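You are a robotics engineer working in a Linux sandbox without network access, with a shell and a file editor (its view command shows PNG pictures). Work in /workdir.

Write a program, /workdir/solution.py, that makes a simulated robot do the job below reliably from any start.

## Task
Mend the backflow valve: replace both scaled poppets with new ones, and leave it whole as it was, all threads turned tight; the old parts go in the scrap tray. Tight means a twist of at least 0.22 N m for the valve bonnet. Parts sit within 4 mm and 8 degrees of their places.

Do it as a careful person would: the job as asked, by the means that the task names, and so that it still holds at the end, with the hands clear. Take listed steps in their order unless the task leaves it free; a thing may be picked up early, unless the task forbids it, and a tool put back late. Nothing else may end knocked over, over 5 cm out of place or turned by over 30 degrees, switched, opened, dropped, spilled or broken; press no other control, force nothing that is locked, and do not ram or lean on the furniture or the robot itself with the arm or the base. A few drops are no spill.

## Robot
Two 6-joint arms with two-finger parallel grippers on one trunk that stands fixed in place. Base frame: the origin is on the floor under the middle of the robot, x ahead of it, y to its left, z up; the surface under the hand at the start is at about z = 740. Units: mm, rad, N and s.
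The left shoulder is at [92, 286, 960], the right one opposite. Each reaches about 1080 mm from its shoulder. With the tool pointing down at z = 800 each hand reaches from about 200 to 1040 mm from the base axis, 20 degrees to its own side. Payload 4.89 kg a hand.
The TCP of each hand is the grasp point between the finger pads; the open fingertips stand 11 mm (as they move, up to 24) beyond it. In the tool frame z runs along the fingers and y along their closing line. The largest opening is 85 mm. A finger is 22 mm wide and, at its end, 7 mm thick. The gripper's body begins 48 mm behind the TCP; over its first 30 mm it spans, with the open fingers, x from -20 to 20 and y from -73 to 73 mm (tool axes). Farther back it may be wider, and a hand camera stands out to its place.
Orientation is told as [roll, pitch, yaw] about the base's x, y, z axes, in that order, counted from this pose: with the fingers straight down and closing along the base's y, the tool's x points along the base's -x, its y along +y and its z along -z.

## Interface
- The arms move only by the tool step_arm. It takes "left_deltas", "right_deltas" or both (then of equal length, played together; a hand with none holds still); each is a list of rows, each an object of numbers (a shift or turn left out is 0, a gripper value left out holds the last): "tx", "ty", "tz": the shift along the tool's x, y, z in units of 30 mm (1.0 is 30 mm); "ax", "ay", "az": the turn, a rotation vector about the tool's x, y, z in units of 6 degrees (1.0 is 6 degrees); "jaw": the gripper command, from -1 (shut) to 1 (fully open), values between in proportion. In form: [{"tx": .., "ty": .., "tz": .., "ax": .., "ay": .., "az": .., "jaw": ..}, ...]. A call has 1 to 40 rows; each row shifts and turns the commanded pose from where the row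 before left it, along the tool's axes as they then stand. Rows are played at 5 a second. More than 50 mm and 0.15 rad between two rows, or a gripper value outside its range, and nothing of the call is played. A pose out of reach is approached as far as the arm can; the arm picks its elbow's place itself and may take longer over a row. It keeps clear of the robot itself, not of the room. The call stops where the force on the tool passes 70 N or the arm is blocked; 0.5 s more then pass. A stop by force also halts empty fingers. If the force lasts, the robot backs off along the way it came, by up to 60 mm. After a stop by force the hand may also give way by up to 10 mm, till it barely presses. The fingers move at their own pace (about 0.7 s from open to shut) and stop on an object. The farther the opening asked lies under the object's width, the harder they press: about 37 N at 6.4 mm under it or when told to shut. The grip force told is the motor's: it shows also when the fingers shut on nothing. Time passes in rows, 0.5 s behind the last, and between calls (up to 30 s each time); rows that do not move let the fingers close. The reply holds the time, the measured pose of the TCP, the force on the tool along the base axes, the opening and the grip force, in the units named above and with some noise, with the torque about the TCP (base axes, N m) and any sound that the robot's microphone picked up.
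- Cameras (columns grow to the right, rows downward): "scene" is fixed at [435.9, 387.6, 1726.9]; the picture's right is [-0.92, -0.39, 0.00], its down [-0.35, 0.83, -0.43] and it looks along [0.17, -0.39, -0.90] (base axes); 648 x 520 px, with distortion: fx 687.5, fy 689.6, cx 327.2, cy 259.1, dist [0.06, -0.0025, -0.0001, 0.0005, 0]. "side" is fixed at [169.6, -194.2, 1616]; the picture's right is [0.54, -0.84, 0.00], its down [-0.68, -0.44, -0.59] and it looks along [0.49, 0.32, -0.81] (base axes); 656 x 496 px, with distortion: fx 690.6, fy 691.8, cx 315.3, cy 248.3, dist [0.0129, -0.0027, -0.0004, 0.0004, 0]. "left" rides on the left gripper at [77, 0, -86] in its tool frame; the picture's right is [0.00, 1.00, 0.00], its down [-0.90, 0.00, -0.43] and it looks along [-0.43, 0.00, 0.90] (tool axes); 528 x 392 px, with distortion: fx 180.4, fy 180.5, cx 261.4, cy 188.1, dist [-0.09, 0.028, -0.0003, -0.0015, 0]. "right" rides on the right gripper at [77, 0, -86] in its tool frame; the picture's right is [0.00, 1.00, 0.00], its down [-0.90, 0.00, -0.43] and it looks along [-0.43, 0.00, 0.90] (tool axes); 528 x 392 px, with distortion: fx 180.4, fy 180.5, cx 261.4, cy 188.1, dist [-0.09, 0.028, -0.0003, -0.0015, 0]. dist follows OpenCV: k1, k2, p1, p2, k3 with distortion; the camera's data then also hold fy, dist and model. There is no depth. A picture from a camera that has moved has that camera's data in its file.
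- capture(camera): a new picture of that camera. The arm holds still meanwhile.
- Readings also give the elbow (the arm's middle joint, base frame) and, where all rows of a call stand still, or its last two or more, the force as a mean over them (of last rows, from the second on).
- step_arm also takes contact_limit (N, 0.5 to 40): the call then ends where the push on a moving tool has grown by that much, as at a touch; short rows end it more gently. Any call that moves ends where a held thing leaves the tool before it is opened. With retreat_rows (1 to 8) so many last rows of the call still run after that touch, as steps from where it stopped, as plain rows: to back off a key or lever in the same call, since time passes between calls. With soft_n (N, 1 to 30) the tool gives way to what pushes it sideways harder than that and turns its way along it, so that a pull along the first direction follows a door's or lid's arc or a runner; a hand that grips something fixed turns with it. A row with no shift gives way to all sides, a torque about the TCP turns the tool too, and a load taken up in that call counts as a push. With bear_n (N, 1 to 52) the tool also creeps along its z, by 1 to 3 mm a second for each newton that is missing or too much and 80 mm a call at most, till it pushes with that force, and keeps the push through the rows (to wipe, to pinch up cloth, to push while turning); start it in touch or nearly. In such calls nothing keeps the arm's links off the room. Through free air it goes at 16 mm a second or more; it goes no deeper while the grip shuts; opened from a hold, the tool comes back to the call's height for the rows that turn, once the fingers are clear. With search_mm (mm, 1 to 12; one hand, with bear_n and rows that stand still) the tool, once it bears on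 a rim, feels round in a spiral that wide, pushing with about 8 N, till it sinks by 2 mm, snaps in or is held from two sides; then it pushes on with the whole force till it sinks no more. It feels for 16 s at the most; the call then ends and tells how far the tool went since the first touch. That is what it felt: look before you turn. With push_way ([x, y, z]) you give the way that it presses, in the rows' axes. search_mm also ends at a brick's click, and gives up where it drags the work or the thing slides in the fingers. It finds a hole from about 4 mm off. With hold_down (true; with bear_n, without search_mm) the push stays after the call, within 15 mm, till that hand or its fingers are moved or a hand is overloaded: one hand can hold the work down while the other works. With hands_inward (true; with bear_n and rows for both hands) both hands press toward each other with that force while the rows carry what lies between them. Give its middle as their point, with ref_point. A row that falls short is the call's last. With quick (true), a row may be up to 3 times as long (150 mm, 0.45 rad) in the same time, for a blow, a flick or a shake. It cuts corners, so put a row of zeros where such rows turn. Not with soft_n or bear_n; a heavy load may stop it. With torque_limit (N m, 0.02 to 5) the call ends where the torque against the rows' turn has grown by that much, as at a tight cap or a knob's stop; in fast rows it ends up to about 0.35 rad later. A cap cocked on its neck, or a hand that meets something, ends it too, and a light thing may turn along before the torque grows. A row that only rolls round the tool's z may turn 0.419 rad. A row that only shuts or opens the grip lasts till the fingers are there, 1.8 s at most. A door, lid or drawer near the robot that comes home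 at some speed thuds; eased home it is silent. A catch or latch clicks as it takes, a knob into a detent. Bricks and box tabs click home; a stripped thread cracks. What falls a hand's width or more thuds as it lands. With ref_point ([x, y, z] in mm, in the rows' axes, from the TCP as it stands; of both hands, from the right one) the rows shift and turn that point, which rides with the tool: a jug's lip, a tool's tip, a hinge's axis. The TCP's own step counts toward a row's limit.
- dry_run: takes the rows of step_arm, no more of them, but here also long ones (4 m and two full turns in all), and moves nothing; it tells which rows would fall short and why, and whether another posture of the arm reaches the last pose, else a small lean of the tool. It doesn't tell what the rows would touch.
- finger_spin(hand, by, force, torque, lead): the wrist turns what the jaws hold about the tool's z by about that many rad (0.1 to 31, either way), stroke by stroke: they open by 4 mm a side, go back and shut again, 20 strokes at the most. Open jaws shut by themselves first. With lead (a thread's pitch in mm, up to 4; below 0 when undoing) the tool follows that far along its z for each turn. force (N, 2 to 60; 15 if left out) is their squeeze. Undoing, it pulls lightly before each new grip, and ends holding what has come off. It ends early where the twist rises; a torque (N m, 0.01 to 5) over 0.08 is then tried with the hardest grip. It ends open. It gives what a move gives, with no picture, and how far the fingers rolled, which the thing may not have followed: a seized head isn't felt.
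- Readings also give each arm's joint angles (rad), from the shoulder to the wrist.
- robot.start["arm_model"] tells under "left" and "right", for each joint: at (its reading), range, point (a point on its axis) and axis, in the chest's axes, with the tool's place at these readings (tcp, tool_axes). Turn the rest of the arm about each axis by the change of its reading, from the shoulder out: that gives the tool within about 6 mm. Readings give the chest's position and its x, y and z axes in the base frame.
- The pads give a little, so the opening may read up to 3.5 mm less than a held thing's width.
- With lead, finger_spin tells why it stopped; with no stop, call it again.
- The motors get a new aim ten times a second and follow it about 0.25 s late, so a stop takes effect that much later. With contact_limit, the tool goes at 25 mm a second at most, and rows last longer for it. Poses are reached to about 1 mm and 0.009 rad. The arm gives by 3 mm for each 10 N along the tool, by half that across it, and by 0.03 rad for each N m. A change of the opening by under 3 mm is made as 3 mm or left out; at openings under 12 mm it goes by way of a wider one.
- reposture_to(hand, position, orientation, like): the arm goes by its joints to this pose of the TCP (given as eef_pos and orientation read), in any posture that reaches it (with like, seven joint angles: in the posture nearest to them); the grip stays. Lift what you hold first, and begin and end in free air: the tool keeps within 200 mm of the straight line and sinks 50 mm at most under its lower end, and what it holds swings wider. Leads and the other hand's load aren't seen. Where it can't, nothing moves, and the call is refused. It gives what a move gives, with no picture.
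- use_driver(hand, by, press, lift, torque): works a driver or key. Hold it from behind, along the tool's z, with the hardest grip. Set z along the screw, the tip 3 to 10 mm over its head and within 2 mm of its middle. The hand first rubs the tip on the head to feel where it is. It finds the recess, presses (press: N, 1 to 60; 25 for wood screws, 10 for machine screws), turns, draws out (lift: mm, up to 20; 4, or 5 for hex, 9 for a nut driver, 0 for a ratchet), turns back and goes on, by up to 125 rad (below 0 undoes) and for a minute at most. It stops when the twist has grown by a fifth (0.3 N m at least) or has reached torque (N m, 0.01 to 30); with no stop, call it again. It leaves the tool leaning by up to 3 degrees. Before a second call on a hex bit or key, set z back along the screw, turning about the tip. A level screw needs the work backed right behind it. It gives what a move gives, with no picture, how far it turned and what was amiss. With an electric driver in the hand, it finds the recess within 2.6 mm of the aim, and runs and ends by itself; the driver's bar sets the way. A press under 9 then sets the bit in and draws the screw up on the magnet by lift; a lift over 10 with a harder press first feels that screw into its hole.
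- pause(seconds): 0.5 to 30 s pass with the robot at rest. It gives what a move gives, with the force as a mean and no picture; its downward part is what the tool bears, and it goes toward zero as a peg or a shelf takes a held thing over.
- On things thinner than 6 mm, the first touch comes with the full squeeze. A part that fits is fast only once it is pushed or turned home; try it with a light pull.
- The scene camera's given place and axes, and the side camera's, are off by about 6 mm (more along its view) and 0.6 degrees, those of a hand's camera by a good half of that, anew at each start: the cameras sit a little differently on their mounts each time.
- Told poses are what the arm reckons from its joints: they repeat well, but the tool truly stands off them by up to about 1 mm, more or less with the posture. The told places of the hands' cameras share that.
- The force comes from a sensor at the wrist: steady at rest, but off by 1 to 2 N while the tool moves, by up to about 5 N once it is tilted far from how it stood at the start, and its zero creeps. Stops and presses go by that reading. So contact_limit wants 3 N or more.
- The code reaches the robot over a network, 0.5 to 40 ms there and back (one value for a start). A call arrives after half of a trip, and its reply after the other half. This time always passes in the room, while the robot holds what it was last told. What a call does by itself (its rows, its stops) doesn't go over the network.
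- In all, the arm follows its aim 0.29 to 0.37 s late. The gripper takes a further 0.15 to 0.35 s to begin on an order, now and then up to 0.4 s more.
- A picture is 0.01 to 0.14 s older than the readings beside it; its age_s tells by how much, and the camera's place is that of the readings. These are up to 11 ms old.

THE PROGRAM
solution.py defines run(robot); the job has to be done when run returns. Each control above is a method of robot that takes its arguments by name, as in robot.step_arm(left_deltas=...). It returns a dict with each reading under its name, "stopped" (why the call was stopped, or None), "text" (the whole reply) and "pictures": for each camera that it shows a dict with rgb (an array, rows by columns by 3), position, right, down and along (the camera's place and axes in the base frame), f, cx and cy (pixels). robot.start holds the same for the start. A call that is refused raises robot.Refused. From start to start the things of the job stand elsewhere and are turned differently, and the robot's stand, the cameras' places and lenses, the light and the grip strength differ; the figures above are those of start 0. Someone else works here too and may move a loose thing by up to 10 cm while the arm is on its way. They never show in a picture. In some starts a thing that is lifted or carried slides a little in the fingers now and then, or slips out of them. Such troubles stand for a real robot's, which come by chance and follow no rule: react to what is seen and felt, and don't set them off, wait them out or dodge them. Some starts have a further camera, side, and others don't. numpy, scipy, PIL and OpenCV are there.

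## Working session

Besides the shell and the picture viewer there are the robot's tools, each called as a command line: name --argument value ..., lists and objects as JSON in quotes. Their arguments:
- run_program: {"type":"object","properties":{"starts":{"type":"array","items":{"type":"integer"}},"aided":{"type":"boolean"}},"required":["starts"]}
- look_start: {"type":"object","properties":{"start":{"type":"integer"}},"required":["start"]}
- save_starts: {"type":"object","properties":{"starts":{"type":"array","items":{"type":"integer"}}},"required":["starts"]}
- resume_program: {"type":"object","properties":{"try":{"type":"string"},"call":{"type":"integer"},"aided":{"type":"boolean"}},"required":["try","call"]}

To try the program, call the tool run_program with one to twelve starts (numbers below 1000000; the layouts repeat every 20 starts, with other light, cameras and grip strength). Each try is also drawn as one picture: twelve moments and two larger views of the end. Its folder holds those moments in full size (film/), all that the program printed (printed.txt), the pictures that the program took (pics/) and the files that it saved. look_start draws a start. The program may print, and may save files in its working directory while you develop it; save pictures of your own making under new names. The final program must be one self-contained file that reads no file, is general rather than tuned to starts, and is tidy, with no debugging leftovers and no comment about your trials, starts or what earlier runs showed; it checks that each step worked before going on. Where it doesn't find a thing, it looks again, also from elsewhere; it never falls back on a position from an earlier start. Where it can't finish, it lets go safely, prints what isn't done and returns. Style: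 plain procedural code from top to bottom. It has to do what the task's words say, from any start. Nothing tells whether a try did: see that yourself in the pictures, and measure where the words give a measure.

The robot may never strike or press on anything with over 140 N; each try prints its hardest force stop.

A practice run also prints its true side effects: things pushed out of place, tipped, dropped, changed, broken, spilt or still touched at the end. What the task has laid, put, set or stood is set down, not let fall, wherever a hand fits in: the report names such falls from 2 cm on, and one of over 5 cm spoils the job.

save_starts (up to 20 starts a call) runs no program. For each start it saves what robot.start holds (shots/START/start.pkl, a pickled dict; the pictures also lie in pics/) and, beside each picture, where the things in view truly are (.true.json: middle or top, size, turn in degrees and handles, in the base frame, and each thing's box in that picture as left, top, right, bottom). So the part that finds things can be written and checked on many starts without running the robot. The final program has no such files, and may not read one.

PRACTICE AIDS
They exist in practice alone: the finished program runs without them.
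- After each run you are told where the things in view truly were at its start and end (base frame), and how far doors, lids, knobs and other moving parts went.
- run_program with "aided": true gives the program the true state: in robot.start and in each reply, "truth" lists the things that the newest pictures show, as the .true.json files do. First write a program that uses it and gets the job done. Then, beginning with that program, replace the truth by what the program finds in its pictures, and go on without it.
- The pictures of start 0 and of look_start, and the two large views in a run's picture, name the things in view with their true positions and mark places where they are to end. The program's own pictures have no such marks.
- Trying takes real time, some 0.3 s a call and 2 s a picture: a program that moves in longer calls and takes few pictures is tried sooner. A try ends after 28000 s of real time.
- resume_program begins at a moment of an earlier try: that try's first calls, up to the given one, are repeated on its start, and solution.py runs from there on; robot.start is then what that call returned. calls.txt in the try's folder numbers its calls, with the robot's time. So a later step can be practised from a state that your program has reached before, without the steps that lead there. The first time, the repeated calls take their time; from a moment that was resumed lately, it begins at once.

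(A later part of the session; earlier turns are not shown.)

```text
mv l 501.1 p [694.9, 64.0, 895.1] o [-0.009, -0.004, 0.006] F [-0.3, 0.3, -0.1] T -0.01 w 56.5 g 0.0 e [-0.1  0.   0.1] | 
   DONE {'name': 'valve bonnet', 'centre': [695.0, 64.0, 831.0], 'size': [53.0, 53.0, 58.0], 'yaw': -152.0, 'tilt': 0, 'foot_top_z': [802.0, 860.0]}
mv l 502.3 p [694.6, 64.5, 922.1] o [-0.002, 0.002, 0.004] F [-0.7, 0.6, -0.1] T -0.02 w 56.5 g 0.0 e [-0.4  0.5  0.1] | 
mv l 505.5 p [449.4, 450.4, 998.5] o [-0.002, 0.0, 0.004] F [0.2, 0.7, -0.4] T 0.02 w 56.5 g 0.0 e [-0.6  0.4 -1.5] |

start 11: the program ran to its end; ended at 513 s after 428 calls; force stops 0; side effects: none; picture: runs/007_start11/film.png
truly, at the start (base frame, mm): poppet middle [603.0, -318.0, 774.0], turned -175.0 degrees; poppet middle [772.0, -172.0, 774.0], turned 141.0 degrees; valve bonnet middle [645.0, 14.0, 831.0], turned -90.0 degrees; valve bonnet middle [645.0, -64.0, 831.0], turned -90.0 degrees; scrap top [685.0, 275.0, 744.0], turned -90.0 degrees; scrap tray middle [685.0, 275.0, 752.0], turned -90.0 degrees; leaflet middle [904.0, 94.0, 873.0], turned -88.0 degrees
truly, at the end (base frame, mm): poppet middle [645.0, -65.0, 818.0], turned -175.0 degrees; poppet middle [645.0, 14.0, 818.0], turned 141.0 degrees; valve bonnet middle [645.0, 14.0, 831.0], turned -151.0 degrees; valve bonnet middle [645.0, -64.0, 831.0], turned -152.0 degrees; scaled poppet middle [685.0, 310.0, 778.0], turned -90.0 degrees; scaled poppet middle [686.0, 240.0, 778.0], turned -90.0 degrees; scrap top [685.0, 275.0, 744.0], turned -90.0 degrees; scrap tray middle [685.0, 275.0, 752.0], turned -90.0 degrees
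 l 482.0 p [644.8, 14.0, 856.4] o [-0.002, 0.0, 1.819] F [0.6, 0.7, 0.0] T -0.02 w 39.2 g 38.0  | 
tw -5.24 l 485.2 p [644.9, 13.9, 854.7] o [-0.002, 0.0, 2.86] F [0.1, 0.3, -0.1] T 0.04 w 39.2 g 38.3 e [ 0.5 -0.1  0.6] | 
grip 56 l 486.4 p [644.8, 13.9, 854.7] o [-0.002, 0.0, 2.86] F [0.3, 0.4, -0.1] T 0.0 w 56.4 g 0.2  | 
   turned -13.89 {'name': 'valve bonnet', 'centre': [645.0, 14.0, 833.0], 'size': [53.0, 53.0, 58.0], 'yaw': 134.0, 'tilt': 0, 'foot_top_z': [804.0, 862.0]}
tw 5.24 l 489.7 p [644.7, 13.8, 854.6] o [0.002, -0.002, 1.822] F [0.2, 0.5, 0.0] T -0.01 w 56.4 g 0.1 e [ 0.3 -0.2  0.5] | 
grip 0 l 491.7 p [644.9, 13.9, 854.6] o [0.002, -0.002, 1.819] F [0.2, 0.6, 0.2] T -0.01 w 39.2 g 38.0  | 
tw -5.24 l 494.9 p [643.4, 14.1, 852.9] o [0.0, -0.005, -3.013] F [-3.6, -0.7, 1.0] T -0.37 w 39.2 g 28.5 e [-1.   0.1  0.5] | stopped in row 13 (left hand): the torque grew by the amount asked; the commanded pose is now the measured one
grip 56 l 496.6 p [643.4, 14.0, 852.9] o [0.0, -0.005, -3.011] F [-0.1, 0.4, -0.1] T -0.01 w 56.8 g 0.0  | 
tw 1.05 l 497.8 p [644.3, 13.8, 853.0] o [0.0, -0.004, -1.956] F [-0.1, 0.4, 0.1] T -0.01 w 56.8 g 0.1 e [ 0.9 -0.3  0.1] | 
grip 0 l 499.6 p [644.8, 14.1, 853.0] o [0.0, -0.003, -1.961] F [-0.1, 0.7, 0.0] T -0.03 w 39.2 g 37.8  | 
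tw -0.70 l 502.5 p [644.8, 14.1, 853.0] o [0.0, -0.003, -2.117] F [0.0, 0.4, 0.1] T 0.0 w 38.8 g 37.8 e [1.4 0.  0.1] | stopped in row 8 (left hand): the torque grew by the amount asked; the commanded pose is now the measured one
tw -0.02 l 503.3 p [644.8, 14.1, 853.0] o [0.0, -0.003, -2.117] F [-0.2, 0.3, 0.0] T 0.54 w 38.8 g 38.0 e [0. 0. 0.] | 
grip 56 l 504.6 p [644.8, 14.0, 853.0] o [0.0, -0.004, -2.135] F [-0.3, 0.3, 0.1] T 0.0 w 56.4 g 0.0  | 
mv l 505.8 p [645.1, 13.8, 895.1] o [0.0, -0.004, -2.135] F [-0.1, 0.4, -0.4] T -0.01 w 56.4 g 0.0 e [ 0.1 -0.2  0.1] | 
tw 1.72 l 507.4 p [644.9, 13.8, 895.1] o [-0.002, -0.002, -0.41] F [-0.2, 0.1, 0.0] T 0.0 w 56.4 g 0.1 e [-0.1 -0.1  0.1] | 
mv l 508.6 p [645.4, 13.5, 895.2] o [0.0, 0.005, 0.005] F [0.1, 0.5, -0.3] T 0.0 w 56.4 g 0.1 e [ 0.4 -0.5  0.2] | 
   DONE {'name': 'valve bonnet', 'centre': [645.0, 14.0, 831.0], 'size': [53.0, 53.0, 58.0], 'yaw': -151.0, 'tilt': 0, 'foot_top_z': [802.0, 860.0]}
mv l 509.9 p [645.0, 13.7, 922.0] o [0.0, 0.005, 0.002] F [-0.1, 0.3, -0.6] T -0.02 w 56.4 g 0.0 e [ 0.  -0.3  0. ] | 
mv l 513.1 p [450.4, 449.8, 1000.0] o [0.0, 0.005, 0.002] F [-0.2, -0.3, -0.6] T -0.01 w 56.4 g 0.0 e [ 0.4 -0.2  0. ] |

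start 12: the program ran to its end; ended at 528 s after 430 calls; force stops 0; side effects: none; picture: runs/007_start12/film.png
truly, at the start (base frame, mm): poppet middle [621.0, -488.0, 774.0], turned 17.0 degrees; poppet middle [388.0, -275.0, 774.0], turned -117.0 degrees; valve bonnet middle [595.0, -36.0, 831.0], turned -90.0 degrees; valve bonnet middle [595.0, -114.0, 831.0], turned -90.0 degrees; scrap top [635.0, 225.0, 744.0], turned -90.0 degrees; scrap tray middle [635.0, 225.0, 752.0], turned -90.0 degrees
truly, at the end (base frame, mm): poppet middle [595.0, -114.0, 818.0], turned 17.0 degrees; poppet middle [596.0, -36.0, 818.0], turned -117.0 degrees; valve bonnet middle [595.0, -36.0, 831.0], turned -152.0 degrees; valve bonnet middle [595.0, -114.0, 831.0], turned 173.0 degrees; scaled poppet middle [635.0, 261.0, 778.0], turned -90.0 degrees; scaled poppet middle [635.0, 190.0, 778.0], turned -90.0 degrees; scrap top [635.0, 225.0, 744.0], turned -90.0 degrees; scrap tray middle [635.0, 225.0, 752.0], turned -90.0 degrees
.5, -35.9, 857.3] o [0.004, 0.001, 1.719] F [0.1, 0.6, -0.3] T -0.01 w 38.9 g 26.4  | 
tw -5.23 l 500.4 p [594.4, -36.1, 855.3] o [0.002, 0.0, 2.768] F [-2.7, -0.8, -0.3] T 0.06 w 38.9 g 26.3 e [ 0.   0.1 -0.4] | 
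grip 56 l 501.6 p [594.9, -35.9, 855.4] o [0.001, 0.0, 2.772] F [0.2, 0.4, -0.2] T 0.01 w 56.8 g 0.2  | 
   turned -13.99 {'name': 'valve bonnet', 'centre': [595.0, -36.0, 833.0], 'size': [53.0, 53.0, 58.0], 'yaw': 128.0, 'tilt': 0, 'foot_top_z': [804.0, 862.0]}
tw 5.24 l 505.0 p [594.8, -35.9, 855.6] o [0.001, -0.002, 1.724] F [0.4, 0.6, 0.0] T 0.0 w 56.8 g 0.0 e [ 0.4  0.3 -0.1] | 
grip 0 l 507.0 p [594.6, -36.0, 855.6] o [0.002, -0.002, 1.726] F [0.3, 0.7, 0.2] T -0.01 w 39.2 g 26.4  | 
tw -5.24 l 510.2 p [594.8, -36.3, 854.2] o [0.0, -0.002, -3.067] F [2.9, 0.0, 0.1] T -0.4 w 39.2 g 16.5 e [ 0.4 -0.1  0.1] | stopped in row 13 (left hand): the torque grew by the amount asked; the commanded pose is now the measured one
grip 56 l 511.4 p [594.8, -36.3, 854.2] o [0.0, -0.002, -3.061] F [0.2, 0.5, -0.3] T 0.0 w 55.7 g 0.1  | 
tw 1.05 l 512.6 p [594.8, -36.3, 854.2] o [0.002, -0.001, -2.014] F [0.2, 0.5, -0.4] T 0.0 w 55.7 g 0.0 e [0. 0. 0.] | 
grip 0 l 514.6 p [594.6, -36.2, 854.3] o [0.0, -0.001, -2.016] F [0.3, 0.6, -0.4] T 0.0 w 38.9 g 26.8  | 
tw -0.70 l 517.1 p [594.6, -36.2, 854.3] o [0.0, -0.002, -2.131] F [-0.1, 0.5, 0.0] T -0.01 w 39.2 g 27.1 e [-0.2  0.1  0.1] | stopped in row 7 (left hand): the torque grew by the amount asked; the commanded pose is now the measured one
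tw -0.02 l 517.9 p [594.6, -36.2, 854.3] o [0.0, -0.002, -2.131] F [-0.2, 0.2, -0.2] T 0.58 w 39.2 g 27.0 e [0. 0. 0.] | 
grip 56 l 519.3 p [594.6, -36.3, 854.3] o [0.0, -0.002, -2.15] F [-0.1, 0.4, 0.0] T 0.0 w 56.8 g 0.2  | 
mv l 520.5 p [594.6, -35.8, 895.4] o [0.0, -0.002, -2.149] F [0.0, 0.5, -0.6] T -0.02 w 56.8 g 0.0 e [-0.4  0.2  0.4] | 
tw 1.63 l 521.9 p [594.6, -36.0, 895.3] o [0.002, -0.002, -0.511] F [0.1, 0.6, -0.6] T -0.02 w 56.8 g 0.0 e [-0.3 -0.   0.2] | 
mv l 523.3 p [594.7, -36.0, 895.3] o [-0.003, 0.0, 0.004] F [-0.1, 0.3, -0.2] T 0.02 w 56.8 g 0.1 e [-0.3  0.   0.3] | 
   DONE {'name': 'valve bonnet', 'centre': [595.0, -36.0, 831.0], 'size': [53.0, 53.0, 58.0], 'yaw': -152.0, 'tilt': 0, 'foot_top_z': [802.0, 860.0]}
mv l 524.5 p [595.4, -35.4, 921.8] o [-0.003, 0.0, 0.002] F [-0.1, 0.2, -0.2] T -0.01 w 56.8 g 0.1 e [ 0.4  0.6 -0.2] | 
mv l 528.0 p [449.2, 449.9, 1000.9] o [-0.003, 0.0, 0.002] F [0.1, 0.5, -0.5] T 0.0 w 56.8 g 0.1 e [-0.8 -0.1  0.9] |
```

```bash
cd /workdir; ls; ls runs tmp; cat tmp/aid.py
```

```text
pics
runs
shots
solution.py
start0
tmp
runs:
002_start0
003_start0
004_start0
005_start0
006_start20
006_start40
007_start1
007_start10
007_start11
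007_start12
007_start2
007_start3
007_start4
007_start5
007_start6
007_start7
007_start8
007_start9

tmp:
aid.py
base.py
c.png
c2.png
crop.py
e1.py
e2.py
e3.py
e4.py
e5.py
g.png
g2.png
grid.py
m_left.png
m_right.png
m_scene.png
m_side.png
mont.py
import numpy as np, cv2, pickle
from scipy.spatial.transform import Rotation as Rot

R0 = np.diag([-1.0, 1.0, -1.0])
S = {'aim': {}, 'n': 0}
T = 740.0

def pose(h):
    r = S['r']
    return np.array(r[h + '_eef_pos'], float), Rot.from_euler('xyz', r[h + '_orientation']).as_matrix() @ R0

def down(yaw=0.0, pitch=0.0):
    return (Rot.from_euler('z', yaw) * Rot.from_euler('y', pitch)).as_matrix() @ R0

def show(tag, h, err=None):
    r = S['r']
    t = [l for l in r['text'].split('\n') if not l.startswith(('left_', 'right_', 'chest', 'clock')) and 'joints allow' not in l]
    print(tag, h[0], r['clock'], 'p', r[h + '_eef_pos'], 'o', r[h + '_orientation'], 'F', r[h + '_contact_force'], 'T', r[h + '_torque'][2], 'w', r[h + '_grip_width'], 'g', r[h + '_grasp_force'], '' if err is None else 'e %s' % np.round(err, 1), '|', ' / '.join(t).replace('the commanded pose now lies on', '..').replace('the force on the tool changed by as much as was asked', 'touch')[:250])

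def play(h, rows, goal, tag, **kw):
    p, R = S['aim'][h]
    for i in range(0, len(rows), 40):
        S['r'] = S['robot'].step_arm(**{h + '_deltas': rows[i:i + 40]}, **kw)
        if S['r']['stopped']: break
    q, Q = pose(h)
    p1, R1 = goal
    e = q - p1
    rv = Rot.from_matrix(Q @ R1.T).as_rotvec()
    if S['r']['stopped'] and np.linalg.norm(rv) < 0.02 and 'torque' not in S['r']['stopped']:
        S['aim'][h] = (q, R1)
    elif S['r']['stopped'] or np.linalg.norm(e) > 4 or np.linalg.norm(rv) > 0.03:
        S['aim'][h] = (q, Q)
    elif tag == 'mv':
        S['aim'][h] = (p1 + 0.25 * e, Rot.from_rotvec(0.15 * rv).as_matrix() @ R1)
    else:
        S['aim'][h] = (p1, R1)
    show(tag, h, e)
    return S['r']['stopped']

def move(h, p1, R1=None, step=45.0, jaw=None, tag='mv', **kw):
    p, R = S['aim'][h]
    p1 = np.array(p1, float); R1 = down() if R1 is None else R1
    rv = Rot.from_matrix(R.T @ R1).as_rotvec()
    n = max(1, int(np.ceil(max(np.linalg.norm(p1 - p) / step, np.linalg.norm(rv) / 0.14))))
    s = np.linspace(0, 1, n + 1)
    if np.linalg.norm(p1 - p) / n > 10 and 'contact_limit' not in kw:
        s = np.r_[s[:-1], 1 - 0.3 / n, 1 - 0.05 / n, 1]
    rows = []
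    for a, b in zip(s, s[1:]):
        t = (R @ Rot.from_rotvec(rv * a).as_matrix()).T @ (p1 - p) * (b - a) / 30
        w = rv * (b - a) / np.radians(6)
        rows.append(dict(zip(('tx', 'ty', 'tz', 'ax', 'ay', 'az'), map(float, np.r_[t, w]))))
    if jaw is not None:
        rows[0]['jaw'] = jaw / 42.5 - 1
    return play(h, rows, (p1, R1), tag, **kw)

def twist(h, ang, dz=0.0, per=0.41, **kw):
    n = int(np.ceil(abs(ang) / per))
    p, R = S['aim'][h]
    rows = [dict(az=float(-ang / n / np.radians(6)), tz=float(-dz / n / 30))] * n
    return play(h, rows, (p + [0, 0, dz], Rot.from_euler('z', ang).as_matrix() @ R), 'tw %.2f' % ang, **kw)

def grip(h, w):
    S['r'] = S['robot'].step_arm(**{h + '_deltas': [{'jaw': w / 42.5 - 1}]})
    show('grip %s' % w, h)
    return S['r'][h + '_grip_width']

def snap(c, name):
    r = S['robot'].capture(camera=c)
    S['n'] += 1
    pic = dict(r['pictures'][c]); pic['rgb'] = cv2.imencode('.png', pic['rgb'])[1]
    pickle.dump({'pic': pic, 'state': {k: v for k, v in S['r'].items() if k not in ('pictures',)}, 'truth': r.get('truth'), 'cam': c}, open('s%03d_%s.pkl' % (S['n'], name), 'wb'))
    for t in r['truth']:
        S['seen'].setdefault(t['name'], [])
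    S['truth'] = r['truth']
    return r['truth']

def nearest(name, p):
    c = [t for t in S['truth'] if t['name'] == name]
    return min(c, key=lambda t: np.linalg.norm(np.array(t['centre'])[:len(p)] - p)) if c else None

def yaw_of(h):
    return S['r'][h + '_orientation'][2]

def turn_to(h, yaw):
    a = yaw - yaw_of(h)
    if abs(a) > 0.15: twist(h, a)

def room(h):
    j = S['r'][h + '_joint angles'][6]
    return (-3.0 - j, 3.0 - j) if h == 'left' else (j - 3.0, j + 3.0)

# name: height, TCP above foot, opening
K = {'valve bonnet': (58, 50, 56), 'spring retainer': (12, 25, 45), 'valve spring': (40, 48, 40), 'scaled poppet': (68, 66, 35), 'poppet': (68, 66, 35)}
CARRY = 922

def inhand(h, name, tag):
    snap(h, tag + '_' + name.split()[-1])
    p, R = pose(h)
    t = nearest(name, p)
    if t:
        d = R.T @ (np.array(t['centre']) - p)
        print('   HELD', tag, name, np.round(d, 1), 'tilt', t['tilt'], 'yaw', t['yaw'], 'w', S['r'][h + '_grip_width'])
    if S['r'][h + '_grip_width'] < 5:
        print('   LOST', name, t)
        snap('scene', 'lost')
        t = nearest(name, p); print('   LOST at', t)
        S['r'] = S['robot'].pause(seconds=2); show('pause', h)
        snap('scene', 'lost'); snap(h, 'lost'); print('   LOST at', nearest(name, p))
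        raise RuntimeError('lost')

def pick(h, name, xy, foot):
    H, up, w = K[name]
    xy = np.array(xy, float)
    for i in range(4):
        move(h, [*xy, CARRY], jaw=w)
        snap(h, 'high_' + name.split()[-1])
        t = nearest(name, xy)
        new = np.array(t['centre'][:2])
        if np.linalg.norm(new - xy) > 3: print('   MOVED high', name, xy, t)
        xy = new
        move(h, [*xy, min(CARRY - 10, foot + H + 45)])
        snap(h, 'low_' + name.split()[-1])
        t = nearest(name, xy)
        new = np.array(t['centre'][:2])
        if np.linalg.norm(new - xy) > 3:
            print('   MOVED low', name, xy, t); xy = new; continue
        R = down(0)
        if name == 'valve bonnet':
            R = down(np.radians((t['yaw'] + 90 + 30) % 60 - 30))
        move(h, [*xy, foot + up], R)
        snap(h, 'at_' + name.split()[-1])
        if grip(h, 0) > 5: break
        print('   MISSED', name)
        grip(h, w)
    inhand(h, name, 'grip')
    move(h, [*xy, CARRY], R)
    inhand(h, name, 'lift')

def put(h, name, xy, foot, lead=6):
    H, up, w = K[name]
    move(h, [*xy, CARRY])
    inhand(h, name, 'over')
    move(h, [*xy, foot + up + lead])
    inhand(h, name, 'hover')
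    move(h, [*xy, foot + up - 4], step=4, contact_limit=4, tag='dn')
    d = pose(h)[0][2] - foot - up
    print('   PUT', name, 'dz', round(d, 1))
    if d > 5:
        z = pose(h)[0][2]
        S['r'] = S['robot'].step_arm(**{h + '_deltas': [{}] * 3}, bear_n=6, search_mm=3); show('search', h)
        S['aim'][h] = (pose(h)[0], S['aim'][h][1])
        move(h, [*pose(h)[0][:2], foot + up - 4], step=4, contact_limit=4, tag='dn')
        print('   PUT again', name, 'dz', round(pose(h)[0][2] - foot - up, 1))
    if name == 'valve bonnet' and foot > 800: return
    grip(h, w)
    move(h, [*xy, foot + H + 45])
    snap(h, 'put_' + name.split()[-1])
    print('   STANDS', nearest(name, np.array([*xy, foot + H / 2])))
    move(h, [*xy, CARRY])

def unscrew(h, xy):
    move(h, [*xy, 895], jaw=56); snap(h, 'bonnet_tight')
    lo, hi = room(h)
    k = np.ceil(lo / (np.pi / 3))
    twist(h, k * np.pi / 3)
    move(h, [*xy, 852], down(k * np.pi / 3))
    total = 0
    while True:
        grip(h, 0)
        a = min(room(h)[1], 1250 / 57.3 - total)
        twist(h, a, dz=a / np.pi); total += a
        if total > 1249 / 57.3: break
        grip(h, 56)
        twist(h, np.ceil(room(h)[0] / (np.pi / 3)) * np.pi / 3)
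    p, R = S['aim'][h]
    st = move(h, p + [0, 0, 8], R, step=4, contact_limit=12, tag='pull')
    inhand(h, 'valve bonnet', 'grip')
    move(h, [*xy, CARRY], R)
    twist(h, np.mean(room(h)))
    inhand(h, 'valve bonnet', 'lift')

def screw(h, xy):
    total = 0
    for i in range(9):
        a = room(h)[0]
        st = twist(h, a, dz=a / np.pi, torque_limit=0.25)
        total += a
        if st: break
        grip(h, 56)
        snap(h, 'screwing'); print('   turned', round(total, 2), nearest('valve bonnet', np.array(xy)))
        twist(h, np.floor(room(h)[1] / (np.pi / 3)) * np.pi / 3)
        grip(h, 0)
    if room(h)[0] > -0.8:
        grip(h, 56); twist(h, np.pi / 3); grip(h, 0)
    twist(h, -0.7, per=0.03, torque_limit=0.6)
    twist(h, -0.02)
    grip(h, 56)
    move(h, [*xy, 895], S['aim'][h][1])
    twist(h, np.mean(room(h)))
    move(h, [*xy, 895]); snap(h, 'bonnet_done'); print('   DONE', nearest('valve bonnet', np.array(xy)))
    move(h, [*xy, CARRY])

def calib(h, mid):
    move(h, [*mid, 980]); snap(h, 'cal')
    move(h, [*mid, 895]); snap(h, 'cal')
    for a in (1.57, -3.14, 1.57):
        twist(h, a); snap(h, 'cal')
    move(h, [*mid, CARRY])

def run(robot):
    S['robot'] = robot; S['r'] = robot.start; S['seen'] = {}
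    for h in ('left', 'right'): S['aim'][h] = (pose(h)[0], down())
    tr = robot.start['truth']
    ch = sorted([np.array(t['centre'][:2]) for t in tr if t['name'] == 'valve bonnet'], key=lambda p: p[1])
    new = [np.array(t['centre'][:2]) for t in tr if t['name'] == 'poppet']
    tray = np.array([t['centre'][:2] for t in tr if t['name'] == 'scrap tray'][0])
    mid = np.mean(ch, 0)
    L, Rr = 'left', 'right'
    rest = {L: [450, 450, 1000], Rr: [450, -450, 1000]}
    spots = [np.array([mid[0] - dx, mid[1] + dy]) for dx in (140, 240) for dy in (0, 100, 200, 300)]
    spots = [s for s in spots if min(np.linalg.norm(s - n) for n in new) > 95][:6]
    try:
        move(L, rest[L]); calib(Rr, mid); move(Rr, rest[Rr]); snap('scene', 'scene'); calib(L, mid)
        for i in (0, 1):
            unscrew(L, ch[i]); put(L, 'valve bonnet', spots[i], T)
        for i in (0, 1):
            pick(L, 'spring retainer', ch[i], 832); put(L, 'spring retainer', spots[2 + i], T)
            pick(L, 'valve spring', ch[i], 792); put(L, 'valve spring', spots[4 + i], T)
            pick(L, 'scaled poppet', ch[i], 784)
            move(L, [*tray, CARRY]); snap(L, 'tray'); t = nearest('scrap tray', tray); print('   TRAY', tray, t['centre'], t['yaw']); tray = np.array(t['centre'][:2])
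            put(L, 'scaled poppet', tray + [0, 70 * i - 35], 744)
        move(L, rest[L])
        for i in (0, 1):
            pick(Rr, 'poppet', new[i], T); put(Rr, 'poppet', ch[i], 784, 34)
        move(Rr, rest[Rr])
        for name, k, foot, lead in (('valve spring', 4, 792, 63), ('spring retainer', 2, 832, 25)):
            for i in (0, 1):
                move(L, [*ch[i], 897]); snap(L, 'stem'); st = np.array(nearest('poppet', ch[i])['centre'][:2]); move(L, [*ch[i], CARRY])
                pick(L, name, spots[k + i], T); put(L, name, st, foot, lead)
        for i in (0, 1):
            pick(L, 'valve bonnet', spots[i], T); put(L, 'valve bonnet', ch[i], 808, 50); screw(L, ch[i])
        move(L, rest[L])
    except RuntimeError as e:
        print('gave up', e)
```

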